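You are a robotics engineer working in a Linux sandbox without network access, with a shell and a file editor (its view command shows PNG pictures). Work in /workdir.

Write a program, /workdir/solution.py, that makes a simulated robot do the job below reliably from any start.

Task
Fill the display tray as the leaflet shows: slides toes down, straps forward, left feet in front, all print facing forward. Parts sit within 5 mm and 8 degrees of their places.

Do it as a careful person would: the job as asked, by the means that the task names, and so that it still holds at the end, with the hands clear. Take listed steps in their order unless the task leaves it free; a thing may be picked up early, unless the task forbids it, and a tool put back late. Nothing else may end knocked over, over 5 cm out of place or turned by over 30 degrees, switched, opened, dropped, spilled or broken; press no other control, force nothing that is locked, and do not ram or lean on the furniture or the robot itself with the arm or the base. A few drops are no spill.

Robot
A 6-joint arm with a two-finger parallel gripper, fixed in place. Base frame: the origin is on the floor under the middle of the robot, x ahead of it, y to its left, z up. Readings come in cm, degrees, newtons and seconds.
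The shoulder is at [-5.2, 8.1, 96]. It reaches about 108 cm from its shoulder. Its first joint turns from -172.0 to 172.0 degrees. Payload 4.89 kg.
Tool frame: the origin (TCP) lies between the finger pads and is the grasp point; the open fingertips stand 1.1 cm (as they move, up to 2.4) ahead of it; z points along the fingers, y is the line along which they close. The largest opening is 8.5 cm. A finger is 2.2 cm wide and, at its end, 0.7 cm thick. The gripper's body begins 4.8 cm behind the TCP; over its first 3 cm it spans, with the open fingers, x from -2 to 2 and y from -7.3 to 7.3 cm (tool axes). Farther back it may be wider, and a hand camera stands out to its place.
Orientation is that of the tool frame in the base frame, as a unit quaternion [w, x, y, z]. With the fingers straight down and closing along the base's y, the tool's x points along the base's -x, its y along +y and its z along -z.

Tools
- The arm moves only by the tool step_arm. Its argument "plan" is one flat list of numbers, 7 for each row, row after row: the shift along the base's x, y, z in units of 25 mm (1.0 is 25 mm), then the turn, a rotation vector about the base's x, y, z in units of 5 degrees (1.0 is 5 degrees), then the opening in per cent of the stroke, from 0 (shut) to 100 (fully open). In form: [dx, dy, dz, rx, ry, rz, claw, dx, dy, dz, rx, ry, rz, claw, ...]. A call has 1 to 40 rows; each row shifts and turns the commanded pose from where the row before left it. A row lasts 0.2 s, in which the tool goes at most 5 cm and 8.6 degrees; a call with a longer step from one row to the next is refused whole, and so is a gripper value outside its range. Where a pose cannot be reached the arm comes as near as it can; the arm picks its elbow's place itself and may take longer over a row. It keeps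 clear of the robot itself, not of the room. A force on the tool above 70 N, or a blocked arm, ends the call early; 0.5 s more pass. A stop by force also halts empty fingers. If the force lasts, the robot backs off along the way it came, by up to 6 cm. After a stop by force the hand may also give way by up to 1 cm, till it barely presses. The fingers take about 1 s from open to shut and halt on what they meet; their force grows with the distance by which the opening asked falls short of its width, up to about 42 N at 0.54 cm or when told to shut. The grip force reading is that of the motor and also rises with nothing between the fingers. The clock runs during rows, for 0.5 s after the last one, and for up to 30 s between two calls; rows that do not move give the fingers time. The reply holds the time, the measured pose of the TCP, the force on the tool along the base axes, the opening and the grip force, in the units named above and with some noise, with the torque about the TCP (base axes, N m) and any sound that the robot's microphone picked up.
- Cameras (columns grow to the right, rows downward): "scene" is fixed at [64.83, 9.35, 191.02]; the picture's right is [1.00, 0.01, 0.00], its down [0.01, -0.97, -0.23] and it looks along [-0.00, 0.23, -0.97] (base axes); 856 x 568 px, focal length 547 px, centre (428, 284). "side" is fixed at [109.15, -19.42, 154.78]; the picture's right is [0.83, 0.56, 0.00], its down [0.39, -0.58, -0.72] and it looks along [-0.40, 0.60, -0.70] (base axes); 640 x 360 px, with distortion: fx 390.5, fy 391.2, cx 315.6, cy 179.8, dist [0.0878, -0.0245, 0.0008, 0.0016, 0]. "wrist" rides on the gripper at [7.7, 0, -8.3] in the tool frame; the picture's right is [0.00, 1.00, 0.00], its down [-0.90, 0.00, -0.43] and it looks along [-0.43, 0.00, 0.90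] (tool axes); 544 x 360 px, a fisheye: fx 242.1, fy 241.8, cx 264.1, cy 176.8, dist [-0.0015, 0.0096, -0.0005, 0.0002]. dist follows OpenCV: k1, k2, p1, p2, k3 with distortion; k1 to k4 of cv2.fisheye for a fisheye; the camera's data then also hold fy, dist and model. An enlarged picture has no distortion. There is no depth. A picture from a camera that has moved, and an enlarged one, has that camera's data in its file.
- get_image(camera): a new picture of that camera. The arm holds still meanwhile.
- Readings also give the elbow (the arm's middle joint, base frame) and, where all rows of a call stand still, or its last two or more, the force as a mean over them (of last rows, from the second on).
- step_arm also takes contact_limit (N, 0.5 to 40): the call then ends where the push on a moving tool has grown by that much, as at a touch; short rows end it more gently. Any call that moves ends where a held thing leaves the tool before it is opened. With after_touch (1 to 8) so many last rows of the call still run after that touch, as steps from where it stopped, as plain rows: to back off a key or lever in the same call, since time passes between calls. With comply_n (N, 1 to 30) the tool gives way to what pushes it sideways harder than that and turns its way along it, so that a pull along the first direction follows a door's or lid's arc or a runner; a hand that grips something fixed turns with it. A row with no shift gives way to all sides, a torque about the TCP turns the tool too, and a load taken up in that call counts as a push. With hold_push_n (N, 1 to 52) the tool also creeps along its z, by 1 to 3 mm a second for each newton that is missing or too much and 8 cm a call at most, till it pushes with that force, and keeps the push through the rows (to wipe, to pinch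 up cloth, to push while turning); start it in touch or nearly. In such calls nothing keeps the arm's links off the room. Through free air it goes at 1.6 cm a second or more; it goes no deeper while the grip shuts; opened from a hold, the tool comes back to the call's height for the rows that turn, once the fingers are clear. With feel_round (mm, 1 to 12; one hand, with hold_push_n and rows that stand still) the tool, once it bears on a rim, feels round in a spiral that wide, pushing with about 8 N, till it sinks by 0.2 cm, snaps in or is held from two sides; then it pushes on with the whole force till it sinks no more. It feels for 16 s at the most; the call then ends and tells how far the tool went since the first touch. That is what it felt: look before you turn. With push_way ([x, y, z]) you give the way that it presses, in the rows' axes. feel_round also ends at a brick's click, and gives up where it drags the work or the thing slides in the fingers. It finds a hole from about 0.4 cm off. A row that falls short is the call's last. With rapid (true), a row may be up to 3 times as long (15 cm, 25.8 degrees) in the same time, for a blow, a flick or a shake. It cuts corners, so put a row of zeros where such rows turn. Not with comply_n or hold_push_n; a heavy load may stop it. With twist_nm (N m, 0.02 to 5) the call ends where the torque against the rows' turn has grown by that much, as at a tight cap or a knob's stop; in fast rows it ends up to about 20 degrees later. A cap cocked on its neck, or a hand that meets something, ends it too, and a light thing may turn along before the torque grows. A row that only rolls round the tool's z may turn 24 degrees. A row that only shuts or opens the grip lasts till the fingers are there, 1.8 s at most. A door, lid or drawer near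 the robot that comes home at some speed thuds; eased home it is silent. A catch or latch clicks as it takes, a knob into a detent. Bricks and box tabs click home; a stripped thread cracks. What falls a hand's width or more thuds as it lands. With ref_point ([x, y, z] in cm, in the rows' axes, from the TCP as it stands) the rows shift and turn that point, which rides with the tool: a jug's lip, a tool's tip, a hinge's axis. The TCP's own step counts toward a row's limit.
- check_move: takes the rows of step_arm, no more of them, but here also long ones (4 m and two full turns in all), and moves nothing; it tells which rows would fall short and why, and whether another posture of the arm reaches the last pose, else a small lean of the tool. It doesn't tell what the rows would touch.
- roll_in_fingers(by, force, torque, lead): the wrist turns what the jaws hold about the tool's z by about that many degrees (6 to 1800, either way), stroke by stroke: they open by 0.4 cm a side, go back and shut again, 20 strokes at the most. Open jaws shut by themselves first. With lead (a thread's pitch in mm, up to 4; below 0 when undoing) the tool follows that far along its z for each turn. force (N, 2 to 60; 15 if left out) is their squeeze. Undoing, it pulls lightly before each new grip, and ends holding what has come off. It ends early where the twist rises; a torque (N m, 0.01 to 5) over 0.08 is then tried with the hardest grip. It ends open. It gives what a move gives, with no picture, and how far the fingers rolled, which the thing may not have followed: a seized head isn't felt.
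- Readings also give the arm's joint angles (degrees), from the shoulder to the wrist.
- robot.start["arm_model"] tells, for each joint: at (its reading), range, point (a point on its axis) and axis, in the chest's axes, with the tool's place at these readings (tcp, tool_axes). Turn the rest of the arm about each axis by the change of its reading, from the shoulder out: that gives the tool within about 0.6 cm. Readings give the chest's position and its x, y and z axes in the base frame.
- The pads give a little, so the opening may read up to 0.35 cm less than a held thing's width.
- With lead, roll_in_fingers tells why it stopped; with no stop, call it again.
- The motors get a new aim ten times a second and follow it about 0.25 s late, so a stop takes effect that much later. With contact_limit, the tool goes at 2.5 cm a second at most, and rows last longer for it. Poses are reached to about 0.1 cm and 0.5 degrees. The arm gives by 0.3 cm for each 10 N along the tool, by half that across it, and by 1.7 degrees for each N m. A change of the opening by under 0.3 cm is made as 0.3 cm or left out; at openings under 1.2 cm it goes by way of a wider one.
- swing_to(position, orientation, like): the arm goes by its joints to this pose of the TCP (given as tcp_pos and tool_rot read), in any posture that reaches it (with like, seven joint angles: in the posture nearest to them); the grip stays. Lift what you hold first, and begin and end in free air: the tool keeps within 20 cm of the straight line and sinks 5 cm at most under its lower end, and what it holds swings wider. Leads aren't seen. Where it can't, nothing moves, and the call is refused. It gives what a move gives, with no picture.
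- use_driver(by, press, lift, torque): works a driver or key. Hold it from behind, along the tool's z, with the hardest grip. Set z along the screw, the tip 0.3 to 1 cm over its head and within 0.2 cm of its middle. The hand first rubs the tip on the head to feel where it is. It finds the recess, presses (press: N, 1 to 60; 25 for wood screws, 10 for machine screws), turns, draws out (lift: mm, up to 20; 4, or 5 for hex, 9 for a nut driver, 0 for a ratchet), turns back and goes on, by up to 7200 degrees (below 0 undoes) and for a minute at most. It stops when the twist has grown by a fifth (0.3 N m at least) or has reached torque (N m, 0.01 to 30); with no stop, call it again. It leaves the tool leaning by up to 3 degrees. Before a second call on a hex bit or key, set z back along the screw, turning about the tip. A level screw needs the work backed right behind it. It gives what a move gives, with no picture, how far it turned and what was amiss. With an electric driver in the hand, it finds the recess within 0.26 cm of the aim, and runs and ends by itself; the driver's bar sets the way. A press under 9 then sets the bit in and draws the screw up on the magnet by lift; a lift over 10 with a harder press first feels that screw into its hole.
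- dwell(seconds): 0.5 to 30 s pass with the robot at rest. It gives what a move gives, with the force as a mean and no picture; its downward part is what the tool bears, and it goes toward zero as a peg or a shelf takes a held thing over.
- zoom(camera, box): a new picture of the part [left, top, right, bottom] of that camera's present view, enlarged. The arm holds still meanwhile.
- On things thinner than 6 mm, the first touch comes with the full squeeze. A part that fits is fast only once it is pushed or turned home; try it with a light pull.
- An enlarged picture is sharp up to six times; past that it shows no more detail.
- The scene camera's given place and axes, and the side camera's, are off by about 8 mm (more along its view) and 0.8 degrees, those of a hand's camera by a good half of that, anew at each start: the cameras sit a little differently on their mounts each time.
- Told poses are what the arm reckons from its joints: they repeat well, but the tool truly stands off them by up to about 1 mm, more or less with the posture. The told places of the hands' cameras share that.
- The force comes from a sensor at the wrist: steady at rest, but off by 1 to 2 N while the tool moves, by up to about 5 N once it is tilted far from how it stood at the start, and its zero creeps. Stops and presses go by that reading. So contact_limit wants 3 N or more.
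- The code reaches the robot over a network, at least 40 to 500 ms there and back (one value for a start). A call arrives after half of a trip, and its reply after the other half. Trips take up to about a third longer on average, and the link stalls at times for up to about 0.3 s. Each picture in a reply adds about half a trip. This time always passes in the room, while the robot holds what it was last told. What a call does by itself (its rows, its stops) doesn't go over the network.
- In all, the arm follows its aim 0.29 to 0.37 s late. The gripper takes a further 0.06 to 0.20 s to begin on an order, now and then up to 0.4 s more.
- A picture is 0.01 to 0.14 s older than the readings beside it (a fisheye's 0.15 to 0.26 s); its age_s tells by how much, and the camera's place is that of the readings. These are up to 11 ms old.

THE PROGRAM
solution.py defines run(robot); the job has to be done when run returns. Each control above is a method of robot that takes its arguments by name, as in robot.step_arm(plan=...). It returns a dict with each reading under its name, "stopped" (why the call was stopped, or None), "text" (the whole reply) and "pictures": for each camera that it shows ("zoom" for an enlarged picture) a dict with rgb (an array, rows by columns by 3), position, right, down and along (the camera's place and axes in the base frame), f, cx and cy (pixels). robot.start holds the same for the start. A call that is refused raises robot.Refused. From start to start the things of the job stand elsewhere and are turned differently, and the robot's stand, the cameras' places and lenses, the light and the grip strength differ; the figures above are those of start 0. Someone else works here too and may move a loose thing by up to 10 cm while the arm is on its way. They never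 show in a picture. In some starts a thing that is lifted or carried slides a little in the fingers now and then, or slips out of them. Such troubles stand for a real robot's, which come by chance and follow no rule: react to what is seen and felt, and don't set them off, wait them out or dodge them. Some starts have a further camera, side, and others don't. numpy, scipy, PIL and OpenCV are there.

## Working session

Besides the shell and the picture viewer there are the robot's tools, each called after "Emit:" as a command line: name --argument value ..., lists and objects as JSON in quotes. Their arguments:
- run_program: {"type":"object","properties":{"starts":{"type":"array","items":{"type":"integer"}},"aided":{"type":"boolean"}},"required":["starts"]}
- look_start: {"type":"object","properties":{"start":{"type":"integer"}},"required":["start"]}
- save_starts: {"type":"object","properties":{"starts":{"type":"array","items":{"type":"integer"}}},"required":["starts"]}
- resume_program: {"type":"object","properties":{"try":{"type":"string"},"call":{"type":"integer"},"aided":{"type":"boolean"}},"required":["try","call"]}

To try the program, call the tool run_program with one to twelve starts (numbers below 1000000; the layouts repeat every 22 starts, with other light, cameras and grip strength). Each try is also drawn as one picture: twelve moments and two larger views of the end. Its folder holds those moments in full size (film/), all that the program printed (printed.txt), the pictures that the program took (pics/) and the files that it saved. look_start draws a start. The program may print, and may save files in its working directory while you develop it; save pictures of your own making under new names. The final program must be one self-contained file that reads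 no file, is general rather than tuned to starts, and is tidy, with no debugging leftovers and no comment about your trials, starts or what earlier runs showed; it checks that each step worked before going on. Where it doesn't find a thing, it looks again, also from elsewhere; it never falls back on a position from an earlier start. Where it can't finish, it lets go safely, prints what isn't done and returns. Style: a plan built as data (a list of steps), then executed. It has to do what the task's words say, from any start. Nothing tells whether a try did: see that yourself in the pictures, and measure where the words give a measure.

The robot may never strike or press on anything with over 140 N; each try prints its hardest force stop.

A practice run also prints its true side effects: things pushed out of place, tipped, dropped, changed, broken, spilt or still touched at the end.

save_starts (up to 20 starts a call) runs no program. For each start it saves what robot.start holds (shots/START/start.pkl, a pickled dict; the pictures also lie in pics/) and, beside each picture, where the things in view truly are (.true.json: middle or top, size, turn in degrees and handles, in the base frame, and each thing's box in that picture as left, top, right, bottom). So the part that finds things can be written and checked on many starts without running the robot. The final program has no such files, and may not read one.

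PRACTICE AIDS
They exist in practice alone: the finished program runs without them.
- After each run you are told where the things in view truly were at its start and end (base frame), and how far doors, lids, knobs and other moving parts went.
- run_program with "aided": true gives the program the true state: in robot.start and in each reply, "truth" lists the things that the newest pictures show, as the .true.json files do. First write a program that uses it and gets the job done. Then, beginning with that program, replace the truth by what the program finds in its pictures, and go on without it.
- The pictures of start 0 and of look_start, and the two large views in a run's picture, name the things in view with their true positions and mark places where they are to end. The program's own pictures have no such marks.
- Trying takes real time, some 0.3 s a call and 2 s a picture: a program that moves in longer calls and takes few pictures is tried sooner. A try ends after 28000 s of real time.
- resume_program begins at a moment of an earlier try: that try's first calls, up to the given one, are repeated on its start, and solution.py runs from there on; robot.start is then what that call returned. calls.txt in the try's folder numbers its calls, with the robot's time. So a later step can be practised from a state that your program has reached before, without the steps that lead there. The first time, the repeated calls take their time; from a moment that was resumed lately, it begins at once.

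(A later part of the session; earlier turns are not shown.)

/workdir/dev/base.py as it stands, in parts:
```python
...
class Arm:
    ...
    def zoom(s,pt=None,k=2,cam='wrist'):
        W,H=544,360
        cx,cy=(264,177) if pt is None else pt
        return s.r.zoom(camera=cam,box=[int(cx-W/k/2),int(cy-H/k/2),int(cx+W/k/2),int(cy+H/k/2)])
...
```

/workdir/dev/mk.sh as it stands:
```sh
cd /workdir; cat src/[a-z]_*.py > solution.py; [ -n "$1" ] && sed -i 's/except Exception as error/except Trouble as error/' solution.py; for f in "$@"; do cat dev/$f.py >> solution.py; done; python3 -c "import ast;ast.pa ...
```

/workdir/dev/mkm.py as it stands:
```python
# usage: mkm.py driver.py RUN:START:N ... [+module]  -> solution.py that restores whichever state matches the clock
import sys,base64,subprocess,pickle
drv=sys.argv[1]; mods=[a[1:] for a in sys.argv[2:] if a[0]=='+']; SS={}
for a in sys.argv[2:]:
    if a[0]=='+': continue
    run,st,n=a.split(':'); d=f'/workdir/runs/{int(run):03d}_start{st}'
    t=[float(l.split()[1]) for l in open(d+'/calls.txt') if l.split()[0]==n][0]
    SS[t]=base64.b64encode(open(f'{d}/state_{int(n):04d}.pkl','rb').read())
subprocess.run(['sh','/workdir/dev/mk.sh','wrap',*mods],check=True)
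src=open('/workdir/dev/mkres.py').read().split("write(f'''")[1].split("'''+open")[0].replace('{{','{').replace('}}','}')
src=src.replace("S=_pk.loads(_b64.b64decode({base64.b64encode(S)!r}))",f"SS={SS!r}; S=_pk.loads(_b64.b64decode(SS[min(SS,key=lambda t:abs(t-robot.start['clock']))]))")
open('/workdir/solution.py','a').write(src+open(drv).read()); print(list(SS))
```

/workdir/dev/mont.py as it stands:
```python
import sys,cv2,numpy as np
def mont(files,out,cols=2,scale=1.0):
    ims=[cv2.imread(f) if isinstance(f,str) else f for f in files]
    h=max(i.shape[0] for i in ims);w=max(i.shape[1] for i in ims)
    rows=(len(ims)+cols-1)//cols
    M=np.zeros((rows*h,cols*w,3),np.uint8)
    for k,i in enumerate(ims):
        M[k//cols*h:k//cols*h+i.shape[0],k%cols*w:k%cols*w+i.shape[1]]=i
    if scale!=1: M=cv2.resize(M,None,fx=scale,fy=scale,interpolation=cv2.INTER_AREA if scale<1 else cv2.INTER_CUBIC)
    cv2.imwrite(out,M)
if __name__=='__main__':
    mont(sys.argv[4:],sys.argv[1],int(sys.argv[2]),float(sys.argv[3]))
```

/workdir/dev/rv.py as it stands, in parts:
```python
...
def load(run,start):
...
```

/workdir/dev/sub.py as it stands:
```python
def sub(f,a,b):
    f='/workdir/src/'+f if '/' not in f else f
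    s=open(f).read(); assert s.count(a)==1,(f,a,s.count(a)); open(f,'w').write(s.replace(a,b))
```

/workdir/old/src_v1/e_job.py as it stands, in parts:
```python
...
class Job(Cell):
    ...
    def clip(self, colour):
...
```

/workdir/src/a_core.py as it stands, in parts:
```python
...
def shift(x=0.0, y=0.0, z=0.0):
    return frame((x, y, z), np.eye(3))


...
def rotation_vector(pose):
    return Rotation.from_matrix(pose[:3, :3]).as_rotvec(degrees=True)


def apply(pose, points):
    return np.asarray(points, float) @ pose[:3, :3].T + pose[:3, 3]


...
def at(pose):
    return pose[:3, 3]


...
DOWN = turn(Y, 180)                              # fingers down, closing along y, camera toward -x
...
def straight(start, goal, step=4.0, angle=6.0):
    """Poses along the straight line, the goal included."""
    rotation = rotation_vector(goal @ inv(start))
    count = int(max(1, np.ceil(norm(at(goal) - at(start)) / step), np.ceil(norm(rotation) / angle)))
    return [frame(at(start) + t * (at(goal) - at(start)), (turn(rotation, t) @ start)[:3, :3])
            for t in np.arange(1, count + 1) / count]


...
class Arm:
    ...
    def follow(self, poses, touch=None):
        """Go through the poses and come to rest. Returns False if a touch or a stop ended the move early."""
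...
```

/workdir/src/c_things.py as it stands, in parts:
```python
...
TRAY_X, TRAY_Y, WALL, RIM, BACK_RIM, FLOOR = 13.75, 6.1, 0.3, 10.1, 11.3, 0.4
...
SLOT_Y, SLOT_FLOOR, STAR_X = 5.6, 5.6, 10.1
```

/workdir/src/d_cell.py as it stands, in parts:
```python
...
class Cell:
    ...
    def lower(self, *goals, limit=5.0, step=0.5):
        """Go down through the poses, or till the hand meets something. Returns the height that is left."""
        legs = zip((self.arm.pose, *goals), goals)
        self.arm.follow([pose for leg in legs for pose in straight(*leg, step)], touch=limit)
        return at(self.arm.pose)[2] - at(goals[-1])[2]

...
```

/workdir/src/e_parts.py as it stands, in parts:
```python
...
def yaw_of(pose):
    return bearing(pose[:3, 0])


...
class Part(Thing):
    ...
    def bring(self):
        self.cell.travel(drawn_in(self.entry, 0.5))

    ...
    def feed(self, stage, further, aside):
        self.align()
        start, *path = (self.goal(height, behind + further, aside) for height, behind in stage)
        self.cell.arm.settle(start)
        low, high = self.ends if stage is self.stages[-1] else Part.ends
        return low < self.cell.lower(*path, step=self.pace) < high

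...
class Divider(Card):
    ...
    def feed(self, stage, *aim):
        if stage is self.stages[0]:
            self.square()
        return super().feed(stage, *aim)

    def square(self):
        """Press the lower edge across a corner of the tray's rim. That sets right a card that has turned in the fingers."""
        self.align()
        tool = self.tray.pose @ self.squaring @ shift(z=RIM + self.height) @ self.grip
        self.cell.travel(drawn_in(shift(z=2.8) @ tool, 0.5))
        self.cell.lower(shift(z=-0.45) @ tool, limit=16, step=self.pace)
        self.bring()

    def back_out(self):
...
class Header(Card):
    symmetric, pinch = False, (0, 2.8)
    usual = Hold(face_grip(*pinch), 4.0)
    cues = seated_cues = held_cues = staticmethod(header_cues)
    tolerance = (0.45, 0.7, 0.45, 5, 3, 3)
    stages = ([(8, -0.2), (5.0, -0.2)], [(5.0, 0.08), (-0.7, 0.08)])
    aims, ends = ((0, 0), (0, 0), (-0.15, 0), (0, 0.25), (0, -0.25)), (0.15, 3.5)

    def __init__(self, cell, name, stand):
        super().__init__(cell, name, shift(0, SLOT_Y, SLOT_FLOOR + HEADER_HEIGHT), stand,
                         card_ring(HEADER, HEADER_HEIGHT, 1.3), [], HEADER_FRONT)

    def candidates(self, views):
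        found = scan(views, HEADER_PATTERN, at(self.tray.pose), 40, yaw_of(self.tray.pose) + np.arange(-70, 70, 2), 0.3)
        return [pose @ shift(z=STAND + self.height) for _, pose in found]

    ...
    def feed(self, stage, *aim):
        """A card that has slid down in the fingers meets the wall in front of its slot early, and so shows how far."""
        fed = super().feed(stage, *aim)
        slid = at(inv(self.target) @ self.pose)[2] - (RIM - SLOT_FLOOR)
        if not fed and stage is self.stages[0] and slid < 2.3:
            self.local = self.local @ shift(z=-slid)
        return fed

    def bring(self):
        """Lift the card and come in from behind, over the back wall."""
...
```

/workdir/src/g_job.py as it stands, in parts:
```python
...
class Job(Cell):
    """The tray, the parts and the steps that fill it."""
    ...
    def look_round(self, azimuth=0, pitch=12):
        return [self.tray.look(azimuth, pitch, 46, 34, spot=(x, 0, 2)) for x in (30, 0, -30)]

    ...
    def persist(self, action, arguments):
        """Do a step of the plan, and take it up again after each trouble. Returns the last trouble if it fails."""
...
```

View /workdir/runs/048_start138/film.png

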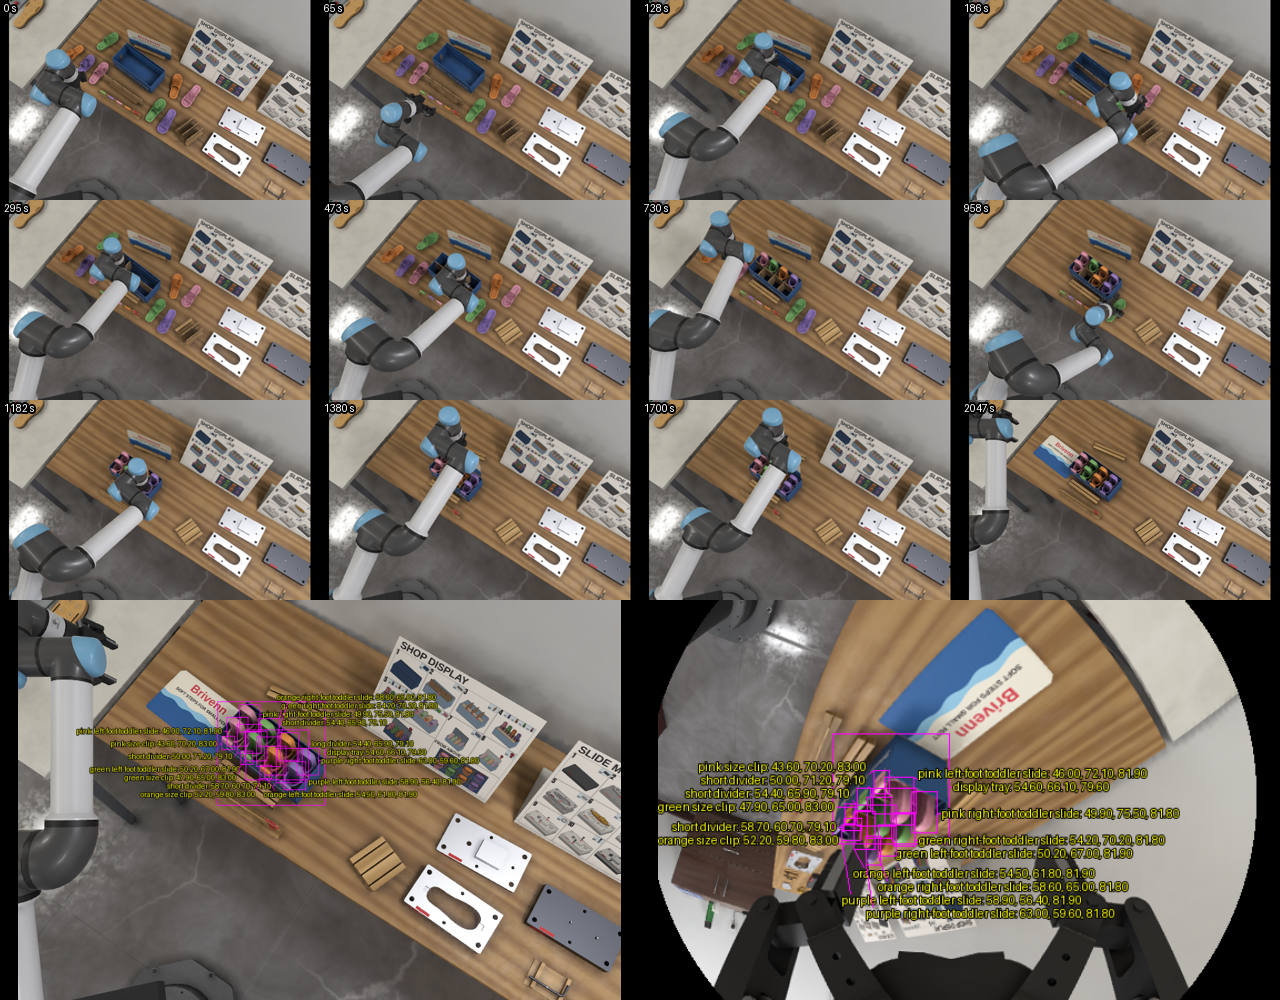

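```bash
cd /workdir; awk '/STEP header/{p=1} p' runs/048_start138/log.txt | cut -c1-170 | sed -n 1,62p; echo ...;  awk '/STEP header/{p=1} p' runs/048_start138/log.txt | grep -E "TROUBLE|STOP row.*held|hunt " | cut -c1-150 | head -20; grep -n "^\[19[5-9]" runs/048_start138/log.txt | cut -c1-420
```

```text
[536 1196s] STEP header
[540 1202s]   scan examine<find red [(1.53, [65.6, 81.6], -37)]
[540 1202s]   fit examine<find [165, 166] [-0.13  0.26  0.02  1.21  0.   -0.3 ] 0.89
[542 1207s]   fit take<advance [167] [ 0.14  0.09  0.   -0.   -0.    0.04] 0.91
[543 1210s]   lower take<advance left -0.06 off [-0.05 -0.05  0.04  0.13  0.09 -0.01] F [ 1.57  0.73 -0.4 ] w 3.96
[545 1215s]   grip seize<seize 0.0 -> 0.27
[548 1222s]   fit track<align [168] [0.08 0.2  0.   0.   0.   0.3 ] 0.77
[548 1222s]   fit track<align [168] [ 0.05  0.08  0.    0.    0.   -0.04] 0.82
[548 1222s]   fit track<align [168] [-0.03 -0.09  0.    0.    0.   -0.2 ] 0.84
[548 1222s]   fit align<feed [168] [ 0.   -0.1   0.   -0.   -0.01  0.26] 0.66
[550 1225s]    STOP row  touch [0.2, 1.4, 0.0] w 0.27
[550 1225s]   lower feed<feed left 0.80 off [ 0.03 -0.06 -0.8  -0.66 -0.16 -0.08] F [0.2 1.4 0. ] w 0.27
[552 1227s]   fit track<align [169] [0.05 0.06 0.   0.   0.   0.26] 0.39
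[552 1227s]   fit track<align [169] [ 0.01 -0.02  0.    0.    0.   -0.19] 0.74
[552 1227s]   fit track<align [169] [-0.04 -0.08  0.    0.    0.   -0.43] 0.74
[552 1227s]   fit align<feed [169] [ 0.   -0.04 -0.   -0.   -0.01 -0.1 ] 0.65
[557 1236s]   lower feed<feed left 0.07 off [-0.03  0.04 -0.07 -0.3   0.05  0.19] F [-0.28  0.89  0.65] w 0.27
[558 1236s]   fit track<align [170] [0.03 0.1  0.   0.   0.   0.42] 0.43
[558 1236s]   fit track<align [170] [0.01 0.   0.   0.   0.   0.11] 0.45
[558 1236s]   fit track<align [170] [-0.02 -0.07  0.    0.    0.   -0.17] 0.47
[558 1236s]   fit align<feed [170] [ 0.    0.01 -0.    0.   -0.01  0.03] 0.69
[563 1243s]    STOP row  touch [0.1, 1.5, 1.5] w 0.27
[563 1243s]   lower feed<feed left 5.19 off [-0.   -0.76 -5.19 -2.61 -0.07 -0.19] F [0.1 1.5 1.5] w 0.27
[565 1244s]   fit track<align [171] [ 0.04 -0.2   0.    0.    0.   -0.29] 0.67
[565 1244s]   fit track<align [171] [-0.01 -0.1   0.    0.    0.   -0.04] 0.65
[565 1244s]   fit track<align [171] [-0.05  0.09  0.    0.    0.    0.19] 0.65
[565 1244s]   fit align<feed [171] [ 0.   -0.01 -0.    0.   -0.   -0.04] 0.61
[570 1252s]   lower feed<feed left 0.07 off [-0.01 -0.06 -0.07 -0.31  0.29 -0.2 ] F [-0.03  1.39  0.23] w 0.27
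[571 1252s]   fit track<align [172] [0.04 0.17 0.   0.   0.   0.19] 0.42
[571 1252s]   fit track<align [172] [0.01 0.14 0.   0.   0.   0.09] 0.9
[571 1252s]   fit track<align [172] [-0.03 -0.03  0.    0.    0.   -0.08] 0.9
[571 1252s]   fit align<feed [172] [ 0.    0.02 -0.   -0.   -0.01 -0.02] 0.64
[576 1259s]    STOP row  touch [0.4, 0.8, 2.2] w 0.27
[576 1259s]   lower feed<feed left 5.17 off [-0.03 -0.61 -5.17 -1.99 -0.12 -0.09] F [0.4 0.8 2.2] w 0.27
[578 1261s]    truth pink right-foo [ 50.1  75.5  81.8 129.   92. ] from [ 50.3  75.7  81.9 129.   90. ]
[578 1261s]    truth green right-fo [ 54.5  70.3  81.8 129.   92. ] from [ 54.7  70.5  81.9 130.   90. ]
[578 1261s]   fit track<align [173] [ 0.03 -0.22  0.    0.    0.   -0.5 ] 0.71
[578 1261s]   fit track<align [173] [-0.02 -0.08  0.    0.    0.   -0.08] 0.51
[578 1261s]   fit track<align [173] [-0.05  0.12  0.    0.    0.    0.33] 0.54
[578 1261s]   fit align<feed [173] [ 0.   -0.01 -0.    0.   -0.01 -0.09] 0.59
[583 1270s]   lower feed<feed left -0.07 off [-0.04 -0.04  0.07 -0.25  0.12  0.33] F [0.07 0.83 0.16] w 0.27
[584 1270s]    truth pink right-foo [ 50.3  75.7  81.9 129.   90. ] from [ 50.1  75.5  81.8 129.   92. ]
[584 1270s]    truth green right-fo [ 54.7  70.5  81.9 129.   90. ] from [ 54.5  70.3  81.8 129.   92. ]
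[584 1270s]   fit track<align [174] [0.03 0.1  0.   0.   0.   0.28] 0.41
[584 1270s]   fit track<align [174] [0.   0.01 0.   0.   0.   0.01] 0.46
[584 1270s]   fit track<align [174] [-0.03 -0.06  0.    0.    0.   -0.11] 0.47
[584 1270s]   fit align<feed [174] [ 0.   -0.04  0.    0.   -0.   -0.05] 0.54
[589 1276s]    STOP row  touch [0.2, 1.4, 1.2] w 0.27
[589 1276s]   lower feed<feed left 5.19 off [-0.05 -0.75 -5.19 -2.45 -0.03  0.04] F [0.2 1.4 1.2] w 0.27
[591 1278s]   fit track<align [175] [ 0.04 -0.15  0.    0.    0.   -0.25] 0.62
[591 1278s]   fit track<align [175] [-0.01 -0.06  0.    0.    0.   -0.06] 0.65
[591 1278s]   fit track<align [175] [-0.04  0.08  0.    0.    0.    0.16] 0.64
[591 1278s]   fit align<feed [175] [ 0.    0.02 -0.   -0.   -0.    0.09] 0.64
[596 1287s]   lower feed<feed left -0.03 off [ 0.01  0.01  0.03 -0.3  -0.24 -0.12] F [0.16 0.92 0.58] w 0.27
[597 1287s]   fit track<align [176] [0.05 0.13 0.   0.   0.   0.24] 0.44
[597 1287s]   fit track<align [176] [ 0.02  0.03  0.    0.    0.   -0.11] 0.46
[597 1287s]   fit track<align [176] [-0.03 -0.08  0.    0.    0.   -0.26] 0.49
[597 1287s]   fit align<feed [176] [ 0.   -0.   -0.   -0.   -0.01  0.04] 0.65
[602 1294s]    STOP row  touch [-0.2, 1.6, 1.5] w 0.27
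[602 1294s]   lower feed<feed left 5.18 off [-0.02 -0.85 -5.18 -2.61 -0.09 -0.16] F [-0.2  1.6  1.5] w 0.27
[603 1296s] TROUBLE ('it catches on its way in',) put<advance
[604 1297s]   grip note_loss<recover 0.0 -> 0.27
...
[603 1296s] TROUBLE ('it catches on its way in',) put<advance
[675 1409s] TROUBLE ('it catches on its way in',) put<advance
[748 1528s] TROUBLE ('it catches on its way in',) put<advance
[820 1641s] TROUBLE ('it catches on its way in',) put<advance
[894 1756s] TROUBLE ('it catches on its way in',) put<advance
[966 1869s] TROUBLE ('it catches on its way in',) put<advance
[981 1904s]    STOP row  4: the held thing left the tool; the commanded pose is now the me [-0.2, 0.9, 0.5] w 0.0
[981 1904s] TROUBLE ('it is not in the fingers',) follow<go
[982 1906s] TROUBLE ('it is not in the fingers',) follow<grip
[1004 1962s]   hunt rescue<advance at [-27.4  -2.4   0.2] tilt 88 true None err None
[1004 1962s] TROUBLE ('the hand has no room to take it',) best_hold<rescue
[1026 2032s]   hunt rescue<advance at [-27.5  -2.5   0.2] tilt 88 true None err None
[1026 2032s] TROUBLE ('the hand has no room to take it',) best_hold<rescue
168:[195 405s]    held short divide centre err [-0.33  0.02 -0.38] tilt err 4
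169:[195 405s]   fit track<align [72] [0.06 0.17 0.   0.   0.   0.15] 0.55
170:[195 405s]   fit track<align [72] [ 0.    0.01  0.    0.    0.   -0.01] 0.57
171:[195 405s]   fit track<align [72] [-0.05 -0.16  0.    0.    0.   -0.15] 0.56
172:[195 405s]   fit align<square [72] [-0.    0.14 -0.   -0.15  0.   -0.09] 0.88
173:[197 412s]   lower square<feed left 0.66 off [ 0.07 -0.01 -0.66  0.01 -0.6   0.43] F [-4.81  0.37 14.56] w 0.33
174:[198 415s] TROUBLE ('the arm did not get through (None)',) go<travel
175:[199 416s]   grip note_loss<recover 0.0 -> 0.27
```

```bash
cd /workdir; python3 dev/rv.py 48 138 2 1.0 0 168 170 173p 174p; ls runs/048_start138/film
```

```text
00_0s.png
01_65s.png
02_128s.png
03_186s.png
04_295s.png
05_473s.png
06_730s.png
07_958s.png
08_1182s.png
09_1380s.png
10_1700s.png
11_2047s.png
```

View /workdir/v/a.png

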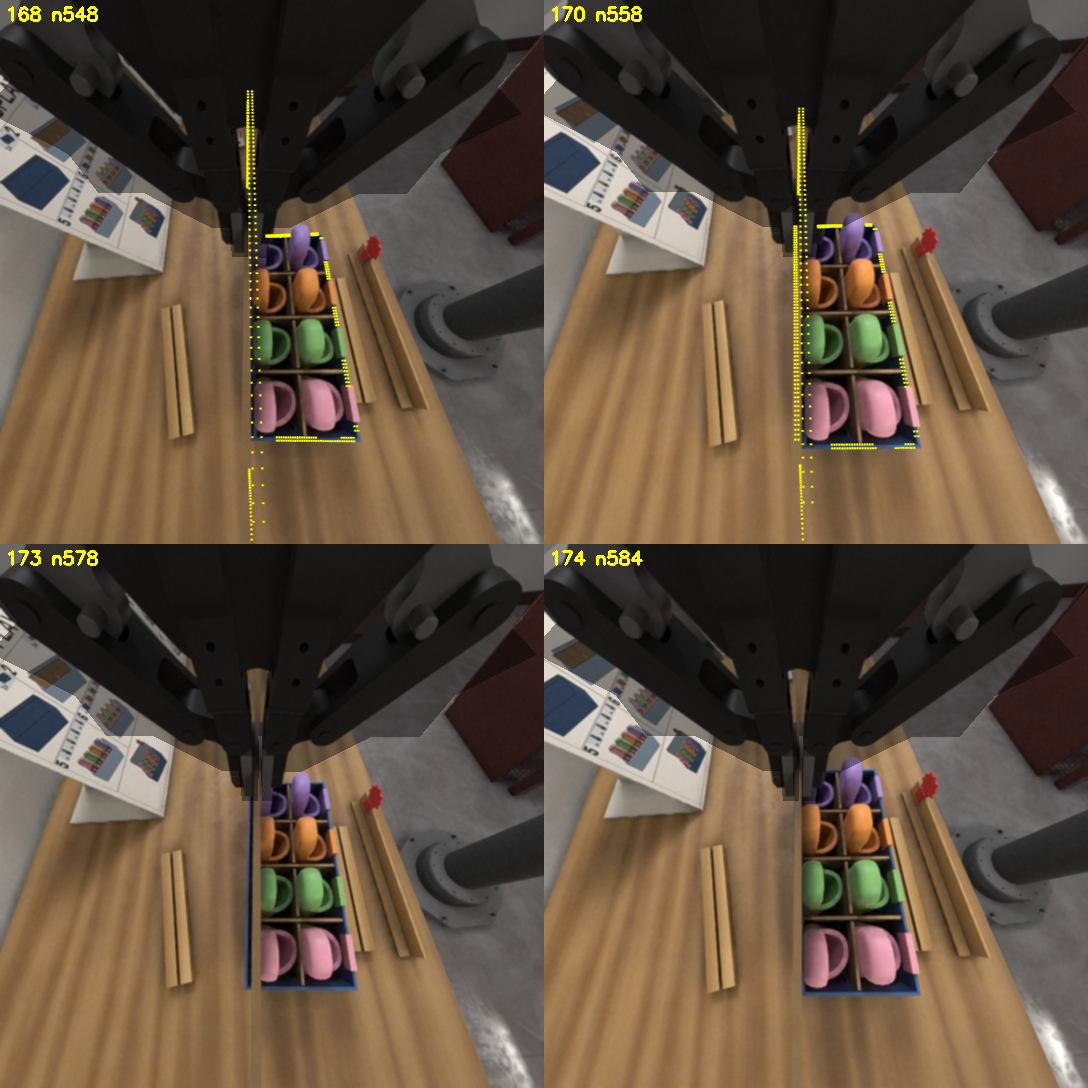

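```bash
cd /workdir; cat > /tmp/t.py <<'P'
exec(open('/workdir/dev/rv.py').read().split("if __name__")[0])
np.set_printoptions(suppress=True,precision=2,linewidth=200)
D,view=load(48,138); ims=[]
for k in range(160,180):
    m=D['views'][k]; T=[t for t in m['truth'] or [] if 'tray' in t['name']]
    f=[f for f in D['fits'] if k in f['views'] and f['held']]
    s=''
    if f:
        c=inv(m['tray'])@m['tool']@f[-1]['pose']; s=f"card foot ends {apply(c,[(-13.3,0,-16.55),(13.3,0,-16.55)]).ravel()} rot {rotation_vector(c)} local {at(f[-1]['pose'])} {rotation_vector(f[-1]['pose']@inv(DOWN))}"
    print(k,at(m['tray'])[:2],round(yaw_of(m['tray']),2),T and (T[0]['centre'][:2],T[0]['yaw']),s)
for k in (168,169,170,173,174):
    v=view(k); im=v.rgb[200:544,215:305].clip(0,255).astype(np.uint8)
    im=cv2.resize((255*(im/255.)**.7).astype(np.uint8),None,fx=2.8,fy=2.8,interpolation=cv2.INTER_CUBIC); ims.append(im[...,::-1])
cv2.imwrite('/workdir/v/a.png',np.hstack(ims))
P
python3 /tmp/t.py
```

```text
160 [54.73 66.16] -51.18 ([54.7, 66.1], -51.0) 
161 [54.73 66.16] -51.18 ([54.7, 66.1], -51.0) 
162 [54.73 66.16] -51.18 ([54.7, 66.1], -51.0) card foot ends [-3.07 -5.92 -2.37 23.53 -6.08 -2.29] rot [ 0.1  -0.16 -0.33] local [0.08 0.17 1.44] [-0.   -0.21  0.69]
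163 [54.73 66.16] -51.18 ([54.7, 66.1], -51.0) 
164 [54.88 66.19] -51.11 ([54.8, 66.1], -50.0) 
165 [54.77 66.22] -50.74 ([54.8, 66.1], -50.0) 
166 [54.77 66.22] -50.74 ([54.8, 66.1], -50.0) 
167 [54.77 66.22] -50.74 ([54.8, 66.1], -50.0) 
168 [54.77 66.22] -50.74 ([54.8, 66.1], -50.0) card foot ends [-13.29   5.61  14.39  13.31   5.7   14.36] rot [3.68 0.07 0.19] local [ 0.02 -0.1  -0.38] [-0.    0.36 -0.26]
169 [54.88 66.25] -50.64 ([54.8, 66.1], -50.0) card foot ends [-13.12   4.97  13.51  13.48   4.96  13.59] rot [ 2.65 -0.17 -0.02] local [ 0.03 -0.14  0.91] [-0.    0.36 -0.16]
170 [54.87 66.23] -50.82 ([54.8, 66.1], -50.0) card foot ends [-13.28   5.58  10.68  13.32   5.5   10.66] rot [ 2.3   0.04 -0.16] local [ 0.03 -0.13  0.91] [-0.    0.35 -0.19]
171 [54.89 66.24] -50.57 ([54.8, 66.1], -50.0) card foot ends [-13.16   4.62  13.55  13.44   4.7   13.53] rot [2.04 0.04 0.17] local [ 0.03 -0.15  0.91] [-0.    0.34 -0.16]
172 [54.81 66.19] -50.62 ([54.8, 66.1], -50.0) card foot ends [-13.37   5.26  10.74  13.23   5.35  10.61] rot [2.31 0.28 0.19] local [ 0.03 -0.12  0.91] [-0.    0.33 -0.14]
173 [54.92 66.27] -50.52 ([54.8, 66.1], -50.0) card foot ends [-13.05   4.35  13.54  13.55   4.35  13.57] rot [ 1.84 -0.07  0.01] local [ 0.03 -0.13  0.91] [-0.    0.33 -0.05]
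174 [54.83 66.22] -50.69 ([54.8, 66.1], -50.0) card foot ends [-13.05   5.5   10.56  13.55   5.32  10.5 ] rot [ 2.25  0.13 -0.38] local [ 0.03 -0.16  0.91] [-0.    0.33 -0.  ]
175 [54.86 66.24] -50.53 ([54.8, 66.1], -50.0) card foot ends [-12.78   4.71  13.46  13.82   4.73  13.52] rot [ 1.99 -0.13  0.05] local [ 0.02 -0.14  0.91] [-0.    0.33 -0.09]
176 [54.82 66.21] -50.59 ([54.8, 66.1], -50.0) card foot ends [-13.49   5.46  10.51  13.11   5.53  10.63] rot [ 2.29 -0.25  0.15] local [ 0.02 -0.15  0.91] [-0.    0.32 -0.13]
177 [54.87 66.22] -50.61 ([54.8, 66.1], -50.0) 
178 [54.79 66.19] -50.59 ([54.8, 66.1], -50.0) 
179 [54.79 66.19] -50.59 ([54.8, 66.1], -50.0) card foot ends [-13.26   5.79  14.39  13.34   5.74  14.41] rot [ 4.25 -0.05 -0.1 ] local [-0.06 -0.13 -0.31] [-0.    0.1  -0.14]
```

View /workdir/v/a.png

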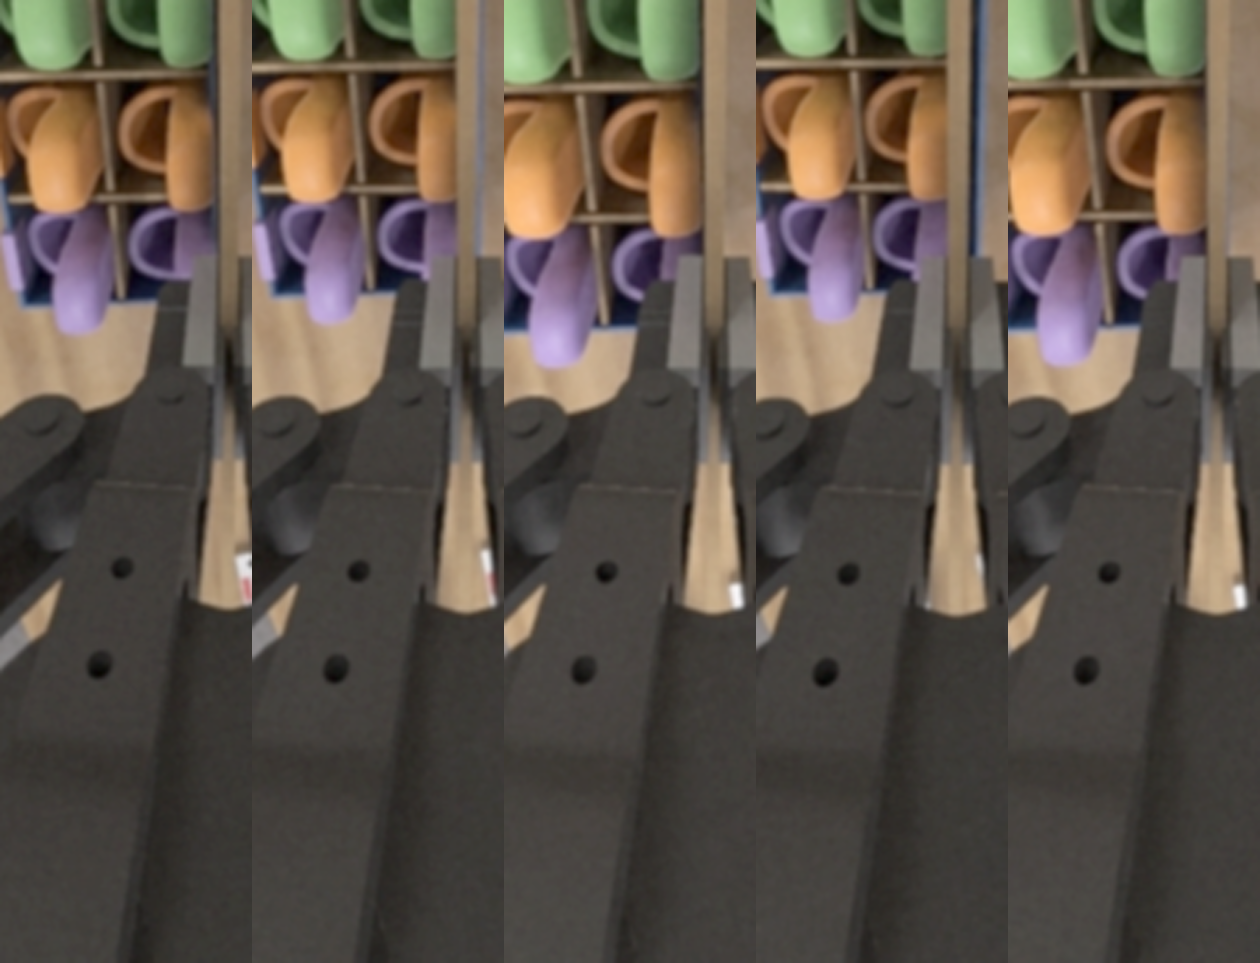

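```bash
cd /workdir; grep -E "^\[(18[6-9]|19[0-9]|20[0-9]|21[0-9]|22[0-9]) " runs/048_start138/log.txt | grep -v "fit track" | cut -c1-200; for s in 115 122 138 139 142; do grep "lower square" runs/048_start$s/log.txt | cut -c1-130; done
```

```text
[187 391s]   scan examine<find line [(0.6, [77.6, 27.1], 23)]
[187 391s]   fit examine<find [69, 70] [ 0.36 -0.05  0.    0.    0.   -1.53] 0.7
[189 393s]   fit take<advance [71] [-0.01  0.1   0.    0.    0.    0.87] 0.87
[190 397s]   lower take<advance left 0.01 off [ 0.01 -0.02 -0.01 -0.2  -0.16 -0.14] F [0.37 0.64 0.47] w 1.8
[192 400s]   grip seize<seize 0.0 -> 0.27
[195 405s]    held short divide centre err [-0.33  0.02 -0.38] tilt err 4
[195 405s]   fit align<square [72] [-0.    0.14 -0.   -0.15  0.   -0.09] 0.88
[197 412s]   lower square<feed left 0.66 off [ 0.07 -0.01 -0.66  0.01 -0.6   0.43] F [-4.81  0.37 14.56] w 0.33
[198 415s] TROUBLE ('the arm did not get through (None)',) go<travel
[199 416s]   grip note_loss<recover 0.0 -> 0.27
[202 421s]    held short divide centre err [-0.15 -0.11 -0.26] tilt err 1
[204 424s]    held short divide centre err [-0.19 -0.12 -0.23] tilt err 2
[204 424s]   fit align<square [74] [-0.    0.03 -0.   -0.17  0.02  0.06] 1.0
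[206 430s]   lower square<feed left 0.62 off [ 0.03  0.02 -0.62 -0.18 -0.91  0.01] F [-3.26  0.67 10.4 ] w 0.27
[208 433s]    held short divide centre err [-0.26 -0.15 -0.22] tilt err 2
[208 433s]   fit align<feed [75] [-0.   -0.01 -0.   -0.03  0.01  0.02] 0.91
[213 446s]    STOP row  touch [-0.1, 0.8, -0.6] w 0.27
[213 446s]   lower feed<feed left 3.77 off [-0.01  0.07 -3.77  0.1  -0.09  0.21] F [-0.1  0.8 -0.6] w 0.27
[215 449s]    truth display tray [ 53.7  65.4  79.6 -51.    0. ] from [ 53.7  65.7  79.6 -51.    0. ]
[215 449s]    truth long divider [ 53.5  65.2  79.1 -52.    0. ] from [ 53.5  65.5  79.1 -51.    0. ]
[215 449s]    held short divide centre err [-0.19 -0.12 -0.21] tilt err 2
[216 449s]    held short divide centre err [-0.19 -0.12 -0.21] tilt err 2
[216 449s]   fit align<square [77] [-0.    0.   -0.   -0.01  0.01 -0.01] 0.91
[218 456s]   lower square<feed left 0.58 off [ 0.07  0.12 -0.58  0.21 -0.79  0.13] F [-3.72  1.23 11.27] w 0.27
[220 459s]    held short divide centre err [-0.18 -0.17 -0.23] tilt err 1
[220 459s]   fit align<feed [78] [-0.    0.02 -0.   -0.03  0.01  0.02] 0.97
[226 475s]    STOP row  touch [0.3, 0.5, 0.3] w 0.27
[226 475s]   lower feed<feed left 0.39 off [-0.1   0.02 -0.39  0.   -0.36  0.18] F [-0.68 -0.24  5.73] w 0.27
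[227 477s]   grip let_go<put 1.8 -> 1.8
[51 103s]   lower square<feed left 0.38 off [-0.05  0.07 -0.38  0.13 -0.02 -0.19] F [-0.87 -1.04  9.43] w 0.26
[84 177s]   lower square<feed left 0.38 off [-0.02 -0.06 -0.38  0.09 -0.06 -0.03] F [-0.53 -0.77  8.62] w 0.26
[112 244s]   lower square<feed left 0.39 off [ 0.02  0.03 -0.39  0.02 -0.32 -0.22] F [-1.28 -0.15  7.79] w 0.26
[137 305s]   lower square<feed left 0.37 off [-0.09  0.   -0.37 -0.04  0.49  0.03] F [-0.09 -0.7   8.35] w 0.26
[51 91s]   lower square<feed left 0.36 off [-0.04 -0.01 -0.36 -0.22  0.01 -0.42] F [-0.63 -0.29  8.22] w 0.29
[84 158s]   lower square<feed left 0.41 off [ 0.07 -0.1  -0.41  0.18 -0.32 -0.27] F [-0.55 -3.32  8.65] w 0.29
[112 217s]   lower square<feed left 0.37 off [ 0.    0.   -0.37 -0.02 -0.02 -0.18] F [-0.84 -0.56  8.31] w 0.29
[140 276s]   lower square<feed left 0.39 off [-0.04 -0.   -0.39  0.11 -0.02 -0.13] F [-1.11 -1.06  8.34] w 0.29
[51 92s]   lower square<feed left 0.67 off [-0.11  0.04 -0.67 -0.04  0.99 -0.13] F [ 1.02 -1.91 12.62] w 0.27
[133 276s]   lower square<feed left 0.37 off [-0.   -0.07 -0.37  0.06  0.09 -0.23] F [-0.29  0.53  7.05] w 0.27
[161 336s]   lower square<feed left 0.36 off [ 0.04 -0.01 -0.36 -0.16  0.17 -0.04] F [-1.12 -0.13  7.85] w 0.27
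[197 412s]   lower square<feed left 0.66 off [ 0.07 -0.01 -0.66  0.01 -0.6   0.43] F [-4.81  0.37 14.56] w 0.33
[206 430s]   lower square<feed left 0.62 off [ 0.03  0.02 -0.62 -0.18 -0.91  0.01] F [-3.26  0.67 10.4 ] w 0.27
[218 456s]   lower square<feed left 0.58 off [ 0.07  0.12 -0.58  0.21 -0.79  0.13] F [-3.72  1.23 11.27] w 0.27
[51 88s]   lower square<feed left 0.56 off [-0.09 -0.01 -0.56 -0.2   0.61 -0.2 ] F [ 1.16 -1.74  9.91] w 0.26
[93 174s]   lower square<feed left 0.40 off [ 0.05 -0.06 -0.4   0.18  0.03 -0.22] F [ 0.03 -0.94  7.39] w 0.26
[121 230s]   lower square<feed left 0.37 off [ 0.02  0.01 -0.37  0.03  0.13 -0.12] F [-0.59 -0.62  7.5 ] w 0.26
[149 288s]   lower square<feed left 0.39 off [ 0.01  0.01 -0.39  0.19 -0.12  0.03] F [-0.7  -0.67  9.19] w 0.26
[51 106s]   lower square<feed left 0.39 off [-0.06 -0.03 -0.39  0.12 -0.03 -0.1 ] F [-1.01 -0.57  6.17] w 0.29
[103 224s]   lower square<feed left 0.38 off [-0.02 -0.03 -0.38  0.06 -0.15 -0.03] F [-0.28 -0.23  5.31] w 0.29
[131 291s]   lower square<feed left 0.40 off [ 0.01  0.01 -0.4  -0.18  0.16 -0.03] F [-0.59 -1.01  7.65] w 0.29
[159 358s]   lower square<feed left 0.37 off [-0.01 -0.03 -0.37 -0.02 -0.09 -0.21] F [-0.97 -0.68  7.3 ] w 0.29
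```

```bash
cd /workdir; cat > /tmp/ed.py <<'P'
exec(open('/workdir/dev/sub.py').read())
sub('e_parts.py','''        self.cell.lower(shift(z=-0.45) @ tool, limit=16, step=self.pace)
        self.bring()
''','''        press = straight(self.cell.arm.pose, shift(z=-0.65) @ tool, self.pace)
        self.cell.arm.follow(press + 4 * press[-1:] + press[::-3], touch=20)
        self.bring()
''')
sub('e_parts.py','''    stages = ([(8, -0.2), (5.0, -0.2)], [(5.0, 0.08), (-0.7, 0.08)])
    aims, ends = ((0, 0), (0, 0), (-0.15, 0), (0, 0.25), (0, -0.25)), (0.15, 3.5)
''','''    stages = ([(8, -0.4), (2.8, -0.4)], [(5.0, 0.12), (-0.7, 0.12)])
    aims, ends = ((0, 0), (-0.15, 0), (0.15, 0), (0, 0.25), (0, -0.25)), (0.15, 3.5)
''')
sub('e_parts.py','''        """A card that has slid down in the fingers meets the wall in front of its slot early, and so shows how far."""
        fed = super().feed(stage, *aim)
        slid = at(inv(self.target) @ self.pose)[2] - (RIM - SLOT_FLOOR)
        if not fed and stage is self.stages[0] and slid < 2.3:
            self.local = self.local @ shift(z=-slid)
        return fed
''','''        """The card first touches the wall in front of its slot. That shows how far it has slid in the fingers."""
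        fed = super().feed(stage, *aim)
        if stage is self.stages[-1]:
            return fed
        slid = at(inv(self.target) @ self.pose)[2] - (RIM - SLOT_FLOOR)
        if touched := not fed and slid < 2.3:
            self.local = self.local @ shift(z=-slid)
        return touched

    def back_out(self):
        self.bring()
''')
P
python3 /tmp/ed.py; ls runs/048_start138/state_* | tail -32 | head -8; for s in 115 122 139 142; do grep -E "STEP (header|star)" runs/048_start$s/log.txt; done
cat > dev/d_head.py <<'P'

def drive(j):
    j.overview=j.look_round()
    for n in ('header','star'): print(n,j.persist(Job.install,[n]))
P
```

```text
runs/048_start138/state_0415.pkl
runs/048_start138/state_0423.pkl
runs/048_start138/state_0427.pkl
runs/048_start138/state_0435.pkl
runs/048_start138/state_0444.pkl
runs/048_start138/state_0448.pkl
runs/048_start138/state_0458.pkl
runs/048_start138/state_0468.pkl
[471 1140s] STEP header
[500 1199s] STEP star
[480 1046s] STEP header
[509 1098s] STEP star
[508 1123s] STEP header
[535 1172s] STEP star
[482 1199s] STEP header
[508 1255s] STEP star
```

```bash
cd /workdir; sed -i 's/(2.8, -0.4)\]/(2.3, -0.4)]/' src/e_parts.py; python3 dev/mkm.py dev/d_head.py 48:138:536 48:139:508 48:115:471
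```

```text
[1196.2, 1123.5, 1139.9]
```

Emit:
resume_program --try "048_start138" --call 536 --aided true

```text
start 138: the program ran to its end; ended at 1319 s after 71 calls; force stops 0; side effects: none; picture: runs/049_start138/film.png
truly, at the start (base frame, cm): display tray middle [57.3, 70.9, 79.6], turned -51.0 degrees; long divider middle [46.5, 60.2, 79.2], turned -49.0 degrees; short divider middle [75.0, 33.6, 79.2], turned 24.0 degrees; short divider middle [76.4, 30.4, 79.2], turned 24.0 degrees; short divider middle [77.9, 27.2, 79.2], turned 24.0 degrees; pink left-foot toddler slide middle [34.2, 74.6, 76.4], turned -45.0 degrees; pink right-foot toddler slide middle [82.7, 50.0, 76.4], turned 130.0 degrees; pink size clip middle [43.0, 53.6, 77.1], turned -45.0 degrees; green left-foot toddler slide middle [61.5, 46.0, 76.4], turned -49.0 degrees; green right-foot toddler slide middle [42.4, 93.8, 76.4], turned -62.0 degrees; green size clip middle [35.2, 61.4, 77.1], turned -45.0 degrees; orange left-foot toddler slide middle [20.8, 90.1, 76.4], turned 118.0 degrees; orange right-foot toddler slide middle [75.4, 57.4, 76.4], turned -26.0 degrees; orange size clip middle [46.9, 49.7, 77.1], turned -45.0 degrees; purple left-foot toddler slide middle [66.3, 38.7, 76.4], turned 137.0 degrees; purple right-foot toddler slide middle [27.3, 80.9, 76.4], turned -45.0 degrees
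truly, at the end (base frame, cm): display tray middle [55.1, 66.4, 79.6], turned -51.0 degrees; long divider middle [54.9, 66.2, 79.1], turned -51.0 degrees; short divider middle [50.6, 71.5, 79.1], turned 39.0 degrees; short divider middle [54.9, 66.2, 79.1], turned 39.0 degrees; short divider middle [59.2, 60.9, 79.1], turned 38.0 degrees; pink left-foot toddler slide middle [46.5, 72.4, 81.9], turned 130.0 degrees; pink right-foot toddler slide middle [50.8, 76.0, 81.9], turned 129.0 degrees; pink size clip middle [44.1, 70.5, 83.0], turned -51.0 degrees; green left-foot toddler slide middle [50.7, 67.3, 81.9], turned 129.0 degrees; green right-foot toddler slide middle [55.0, 70.7, 81.9], turned 129.0 degrees; green size clip middle [48.4, 65.3, 83.0], turned -51.0 degrees; orange left-foot toddler slide middle [54.9, 62.1, 81.9], turned 129.0 degrees; orange right-foot toddler slide middle [59.3, 65.4, 81.9], turned 129.0 degrees; orange size clip middle [52.6, 60.1, 83.0], turned -51.0 degrees; purple left-foot toddler slide middle [59.3, 56.7, 81.9], turned 129.0 degrees; purple right-foot toddler slide middle [63.7, 60.0, 81.9], turned 129.0 degrees
header None
star None
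```

```bash
cd /workdir; grep -vE "fit track" runs/049_start138/log.txt | cut -c1-170; sed -n '/def __init__(s,robot)/,+3p' dev/wrap.py >/dev/null; python3 -c "
import cv2,glob
f=sorted(glob.glob('/workdir/runs/049_start138/pics/*zoom.png'),key=lambda f:int(f.split('/')[-1].split('_')[0]))
ims=[cv2.resize(cv2.imread(x),(500,500)) for x in f[-2:]]
import numpy as np; cv2.imwrite('/workdir/v/a.png',np.hstack(ims))"
```

```text
[8 1205s] STEP header
[12 1212s]   scan examine<find red [(1.51, [65.3, 81.8], -37)]
[12 1212s]   fit examine<find [3, 4] [ 0.29  0.23  0.01  1.23 -0.   -0.29] 0.89
[14 1216s]   fit take<advance [5] [ 0.12  0.09  0.   -0.    0.   -0.05] 0.91
[15 1220s]   lower take<advance left -0.05 off [-0.1  -0.05  0.03  0.02  0.12  0.06] F [ 1.05  0.12 -0.39] w 3.96
[17 1224s]   grip seize<seize 0.0 -> 0.27
[20 1231s]   fit align<feed [6] [-0.   -0.12  0.    0.    0.    0.11] 0.59
[25 1239s]    STOP row  touch [0.1, 1.2, 2.4] w 0.27
[25 1239s]   lower feed<feed left 2.27 off [ 0.05 -0.27 -2.27 -1.29 -0.03 -0.02] F [0.1 1.2 2.4] w 0.27
[26 1239s]   fit align<feed [7] [ 0.    0.    0.    0.    0.   -0.01] 0.54
[31 1248s]    STOP row  touch [0.6, 1.7, 1.6] w 0.27
[31 1248s]   lower feed<feed left 5.24 off [ 0.03 -0.65 -5.24 -1.7  -0.09 -0.05] F [0.6 1.7 1.6] w 0.27
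[33 1250s]    truth display tray [ 55.   66.4  79.6 -51.    0. ] from [ 54.8  66.1  79.6 -50.    0. ]
[33 1250s]    truth long divider [ 54.8  66.1  79.1 -51.    0. ] from [ 54.5  65.9  79.1 -50.    0. ]
[33 1250s]    truth pink left-foot [ 46.4  72.3  81.9 130.   90. ] from [ 46.1  72.   81.9 130.   90. ]
[33 1250s]    truth pink right-foo [ 50.6  75.9  81.9 129.   90. ] from [ 50.3  75.7  81.9 130.   90. ]
[33 1250s]    truth pink size clip [ 44.   70.4  83.  -51.    0. ] from [ 43.7  70.2  83.  -50.    0. ]
[33 1250s]    truth green left-foo [ 50.6  67.2  81.9 129.   90. ] from [ 50.3  67.   81.9 130.   90. ]
[33 1250s]    truth green right-fo [ 55.   70.7  81.9 129.   90. ] from [ 54.7  70.5  81.9 130.   90. ]
[33 1250s]    truth green size cli [ 48.3  65.2  83.  -51.    0. ] from [ 48.  65.  83. -50.   0.]
[33 1250s]    truth orange left-fo [ 54.9  62.   81.9 129.   91. ] from [ 54.5  61.7  81.8 130.   92. ]
[33 1250s]    truth orange right-f [ 59.3  65.4  81.9 129.   90. ] from [ 59.   65.2  81.9 130.   90. ]
[33 1250s]    truth orange size cl [ 52.6  60.   83.  -51.    0. ] from [ 52.3  59.8  83.  -50.    0. ]
[33 1250s]    truth purple left-fo [ 59.3  56.6  81.9 129.   90. ] from [ 59.   56.4  81.8 130.   91. ]
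[33 1250s]    truth purple right-f [ 63.7  60.   81.9 129.   90. ] from [ 63.4  59.8  81.9 130.   90. ]
[33 1250s]   fit align<feed [8] [ 0.    0.01  0.    0.   -0.    0.09] 0.68
[38 1258s]    STOP row  touch [0.4, 0.9, 1.0] w 0.27
[38 1258s]   lower feed<feed left 2.26 off [ 0.04 -0.43 -2.26 -1.44  0.17  0.02] F [0.4 0.9 1. ] w 0.27
[39 1258s]   fit align<feed [9] [ 0.   -0.01 -0.   -0.   -0.   -0.1 ] 0.54
[43 1266s]    STOP row  touch [-0.5, 0.5, 1.4] w 0.27
[43 1266s]   lower feed<feed left 0.69 off [-0.06 -0.06 -0.69 -0.42  0.19 -0.01] F [-0.5  0.5  1.4] w 0.27
[44 1267s]   grip let_go<put 1.8 -> 1.8
[49 1276s]   fit measure<judge [10, 11] [ 0.04  0.17 -0.09 -0.8   0.37  0.29] 0.81
[49 1276s]   sits advance<_ipart header True err [ 0.04  0.17 -0.09 -0.8   0.37  0.29] true None []
[49 1276s] STEP star
[51 1279s]   scan inspect<examine pink [(0.11, [57.6, 47.7], -46)]
[51 1279s]   scan inspect<examine green [(0.29, [53.9, 71.7], -70)]
[51 1279s]   scan inspect<examine orange [(0.2, [59.0, 64.8], -22)]
[51 1279s]   scan inspect<examine purple [(0.18, [61.9, 59.2], -40)]
[51 1279s]   scan inspect<examine red [(1.59, [51.2, 46.1], -46)]
[53 1284s]   scan examine<find red [(1.44, [50.8, 46.0], -37)]
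[53 1284s]   fit examine<find [12, 13] [-0.14  0.    0.    0.    0.   -7.81] 0.77
[55 1290s]   fit take<advance [14] [ 0.01  0.26  0.    0.    0.   -0.25] 0.78
[56 1294s]   lower take<advance left 0.01 off [-0.   -0.01 -0.01 -0.26 -0.02 -0.06] F [-0.7   0.74  0.85] w 2.4
[58 1296s]   grip seize<seize 0.0 -> 0.33
[62 1301s]   fit align<feed [15] [ 0.    0.11 -0.13  0.   -0.68 -0.33] 0.47
[67 1311s]    STOP row  touch [-0.2, 1.4, 1.8] w 0.33
[67 1311s]   lower feed<put left 0.42 off [ 0.03  0.03 -0.42 -0.37 -0.1   0.24] F [-0.2  1.4  1.8] w 0.33
[68 1312s]   grip let_go<put 1.3 -> 1.29
[71 1319s]   fit measure<judge [17] [ 0.17  0.06 -0.2   0.    0.15  0.  ] 0.7
[71 1319s]   sits advance<_ipart star True err [ 0.17  0.06 -0.2   0.    0.15  0.  ] true None []
[71 1319s] FINAL +0.1+0.2/90 +0.0+0.2/90 -0.1+0.3/90 -0.0+0.2/90 -0.2+0.2/90 +0.0+0.2/90 -0.0+0.3/90 +0.2+0.2/90
[71 1319s] END cpu 4 rss 143
```

View /workdir/v/a.png

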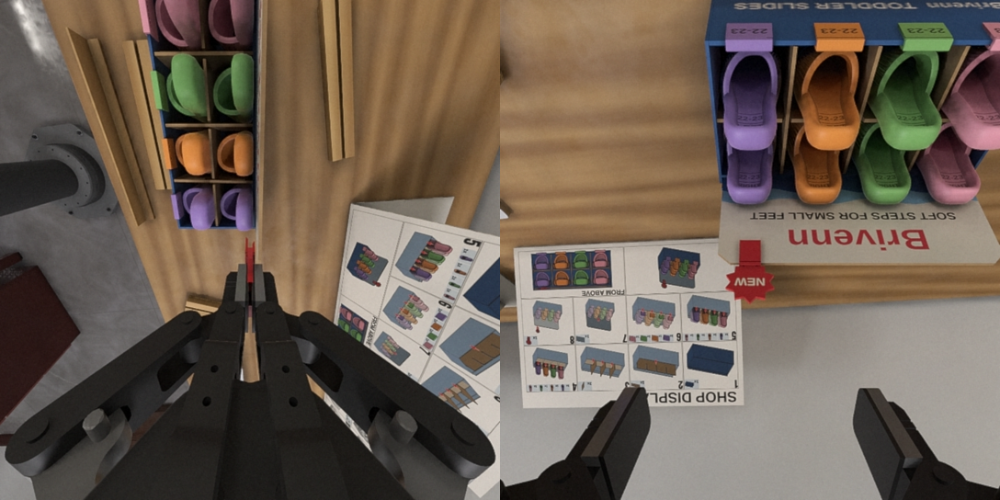

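```bash
cd /workdir; sh dev/mk.sh wrap
```

```text
(no output)
```

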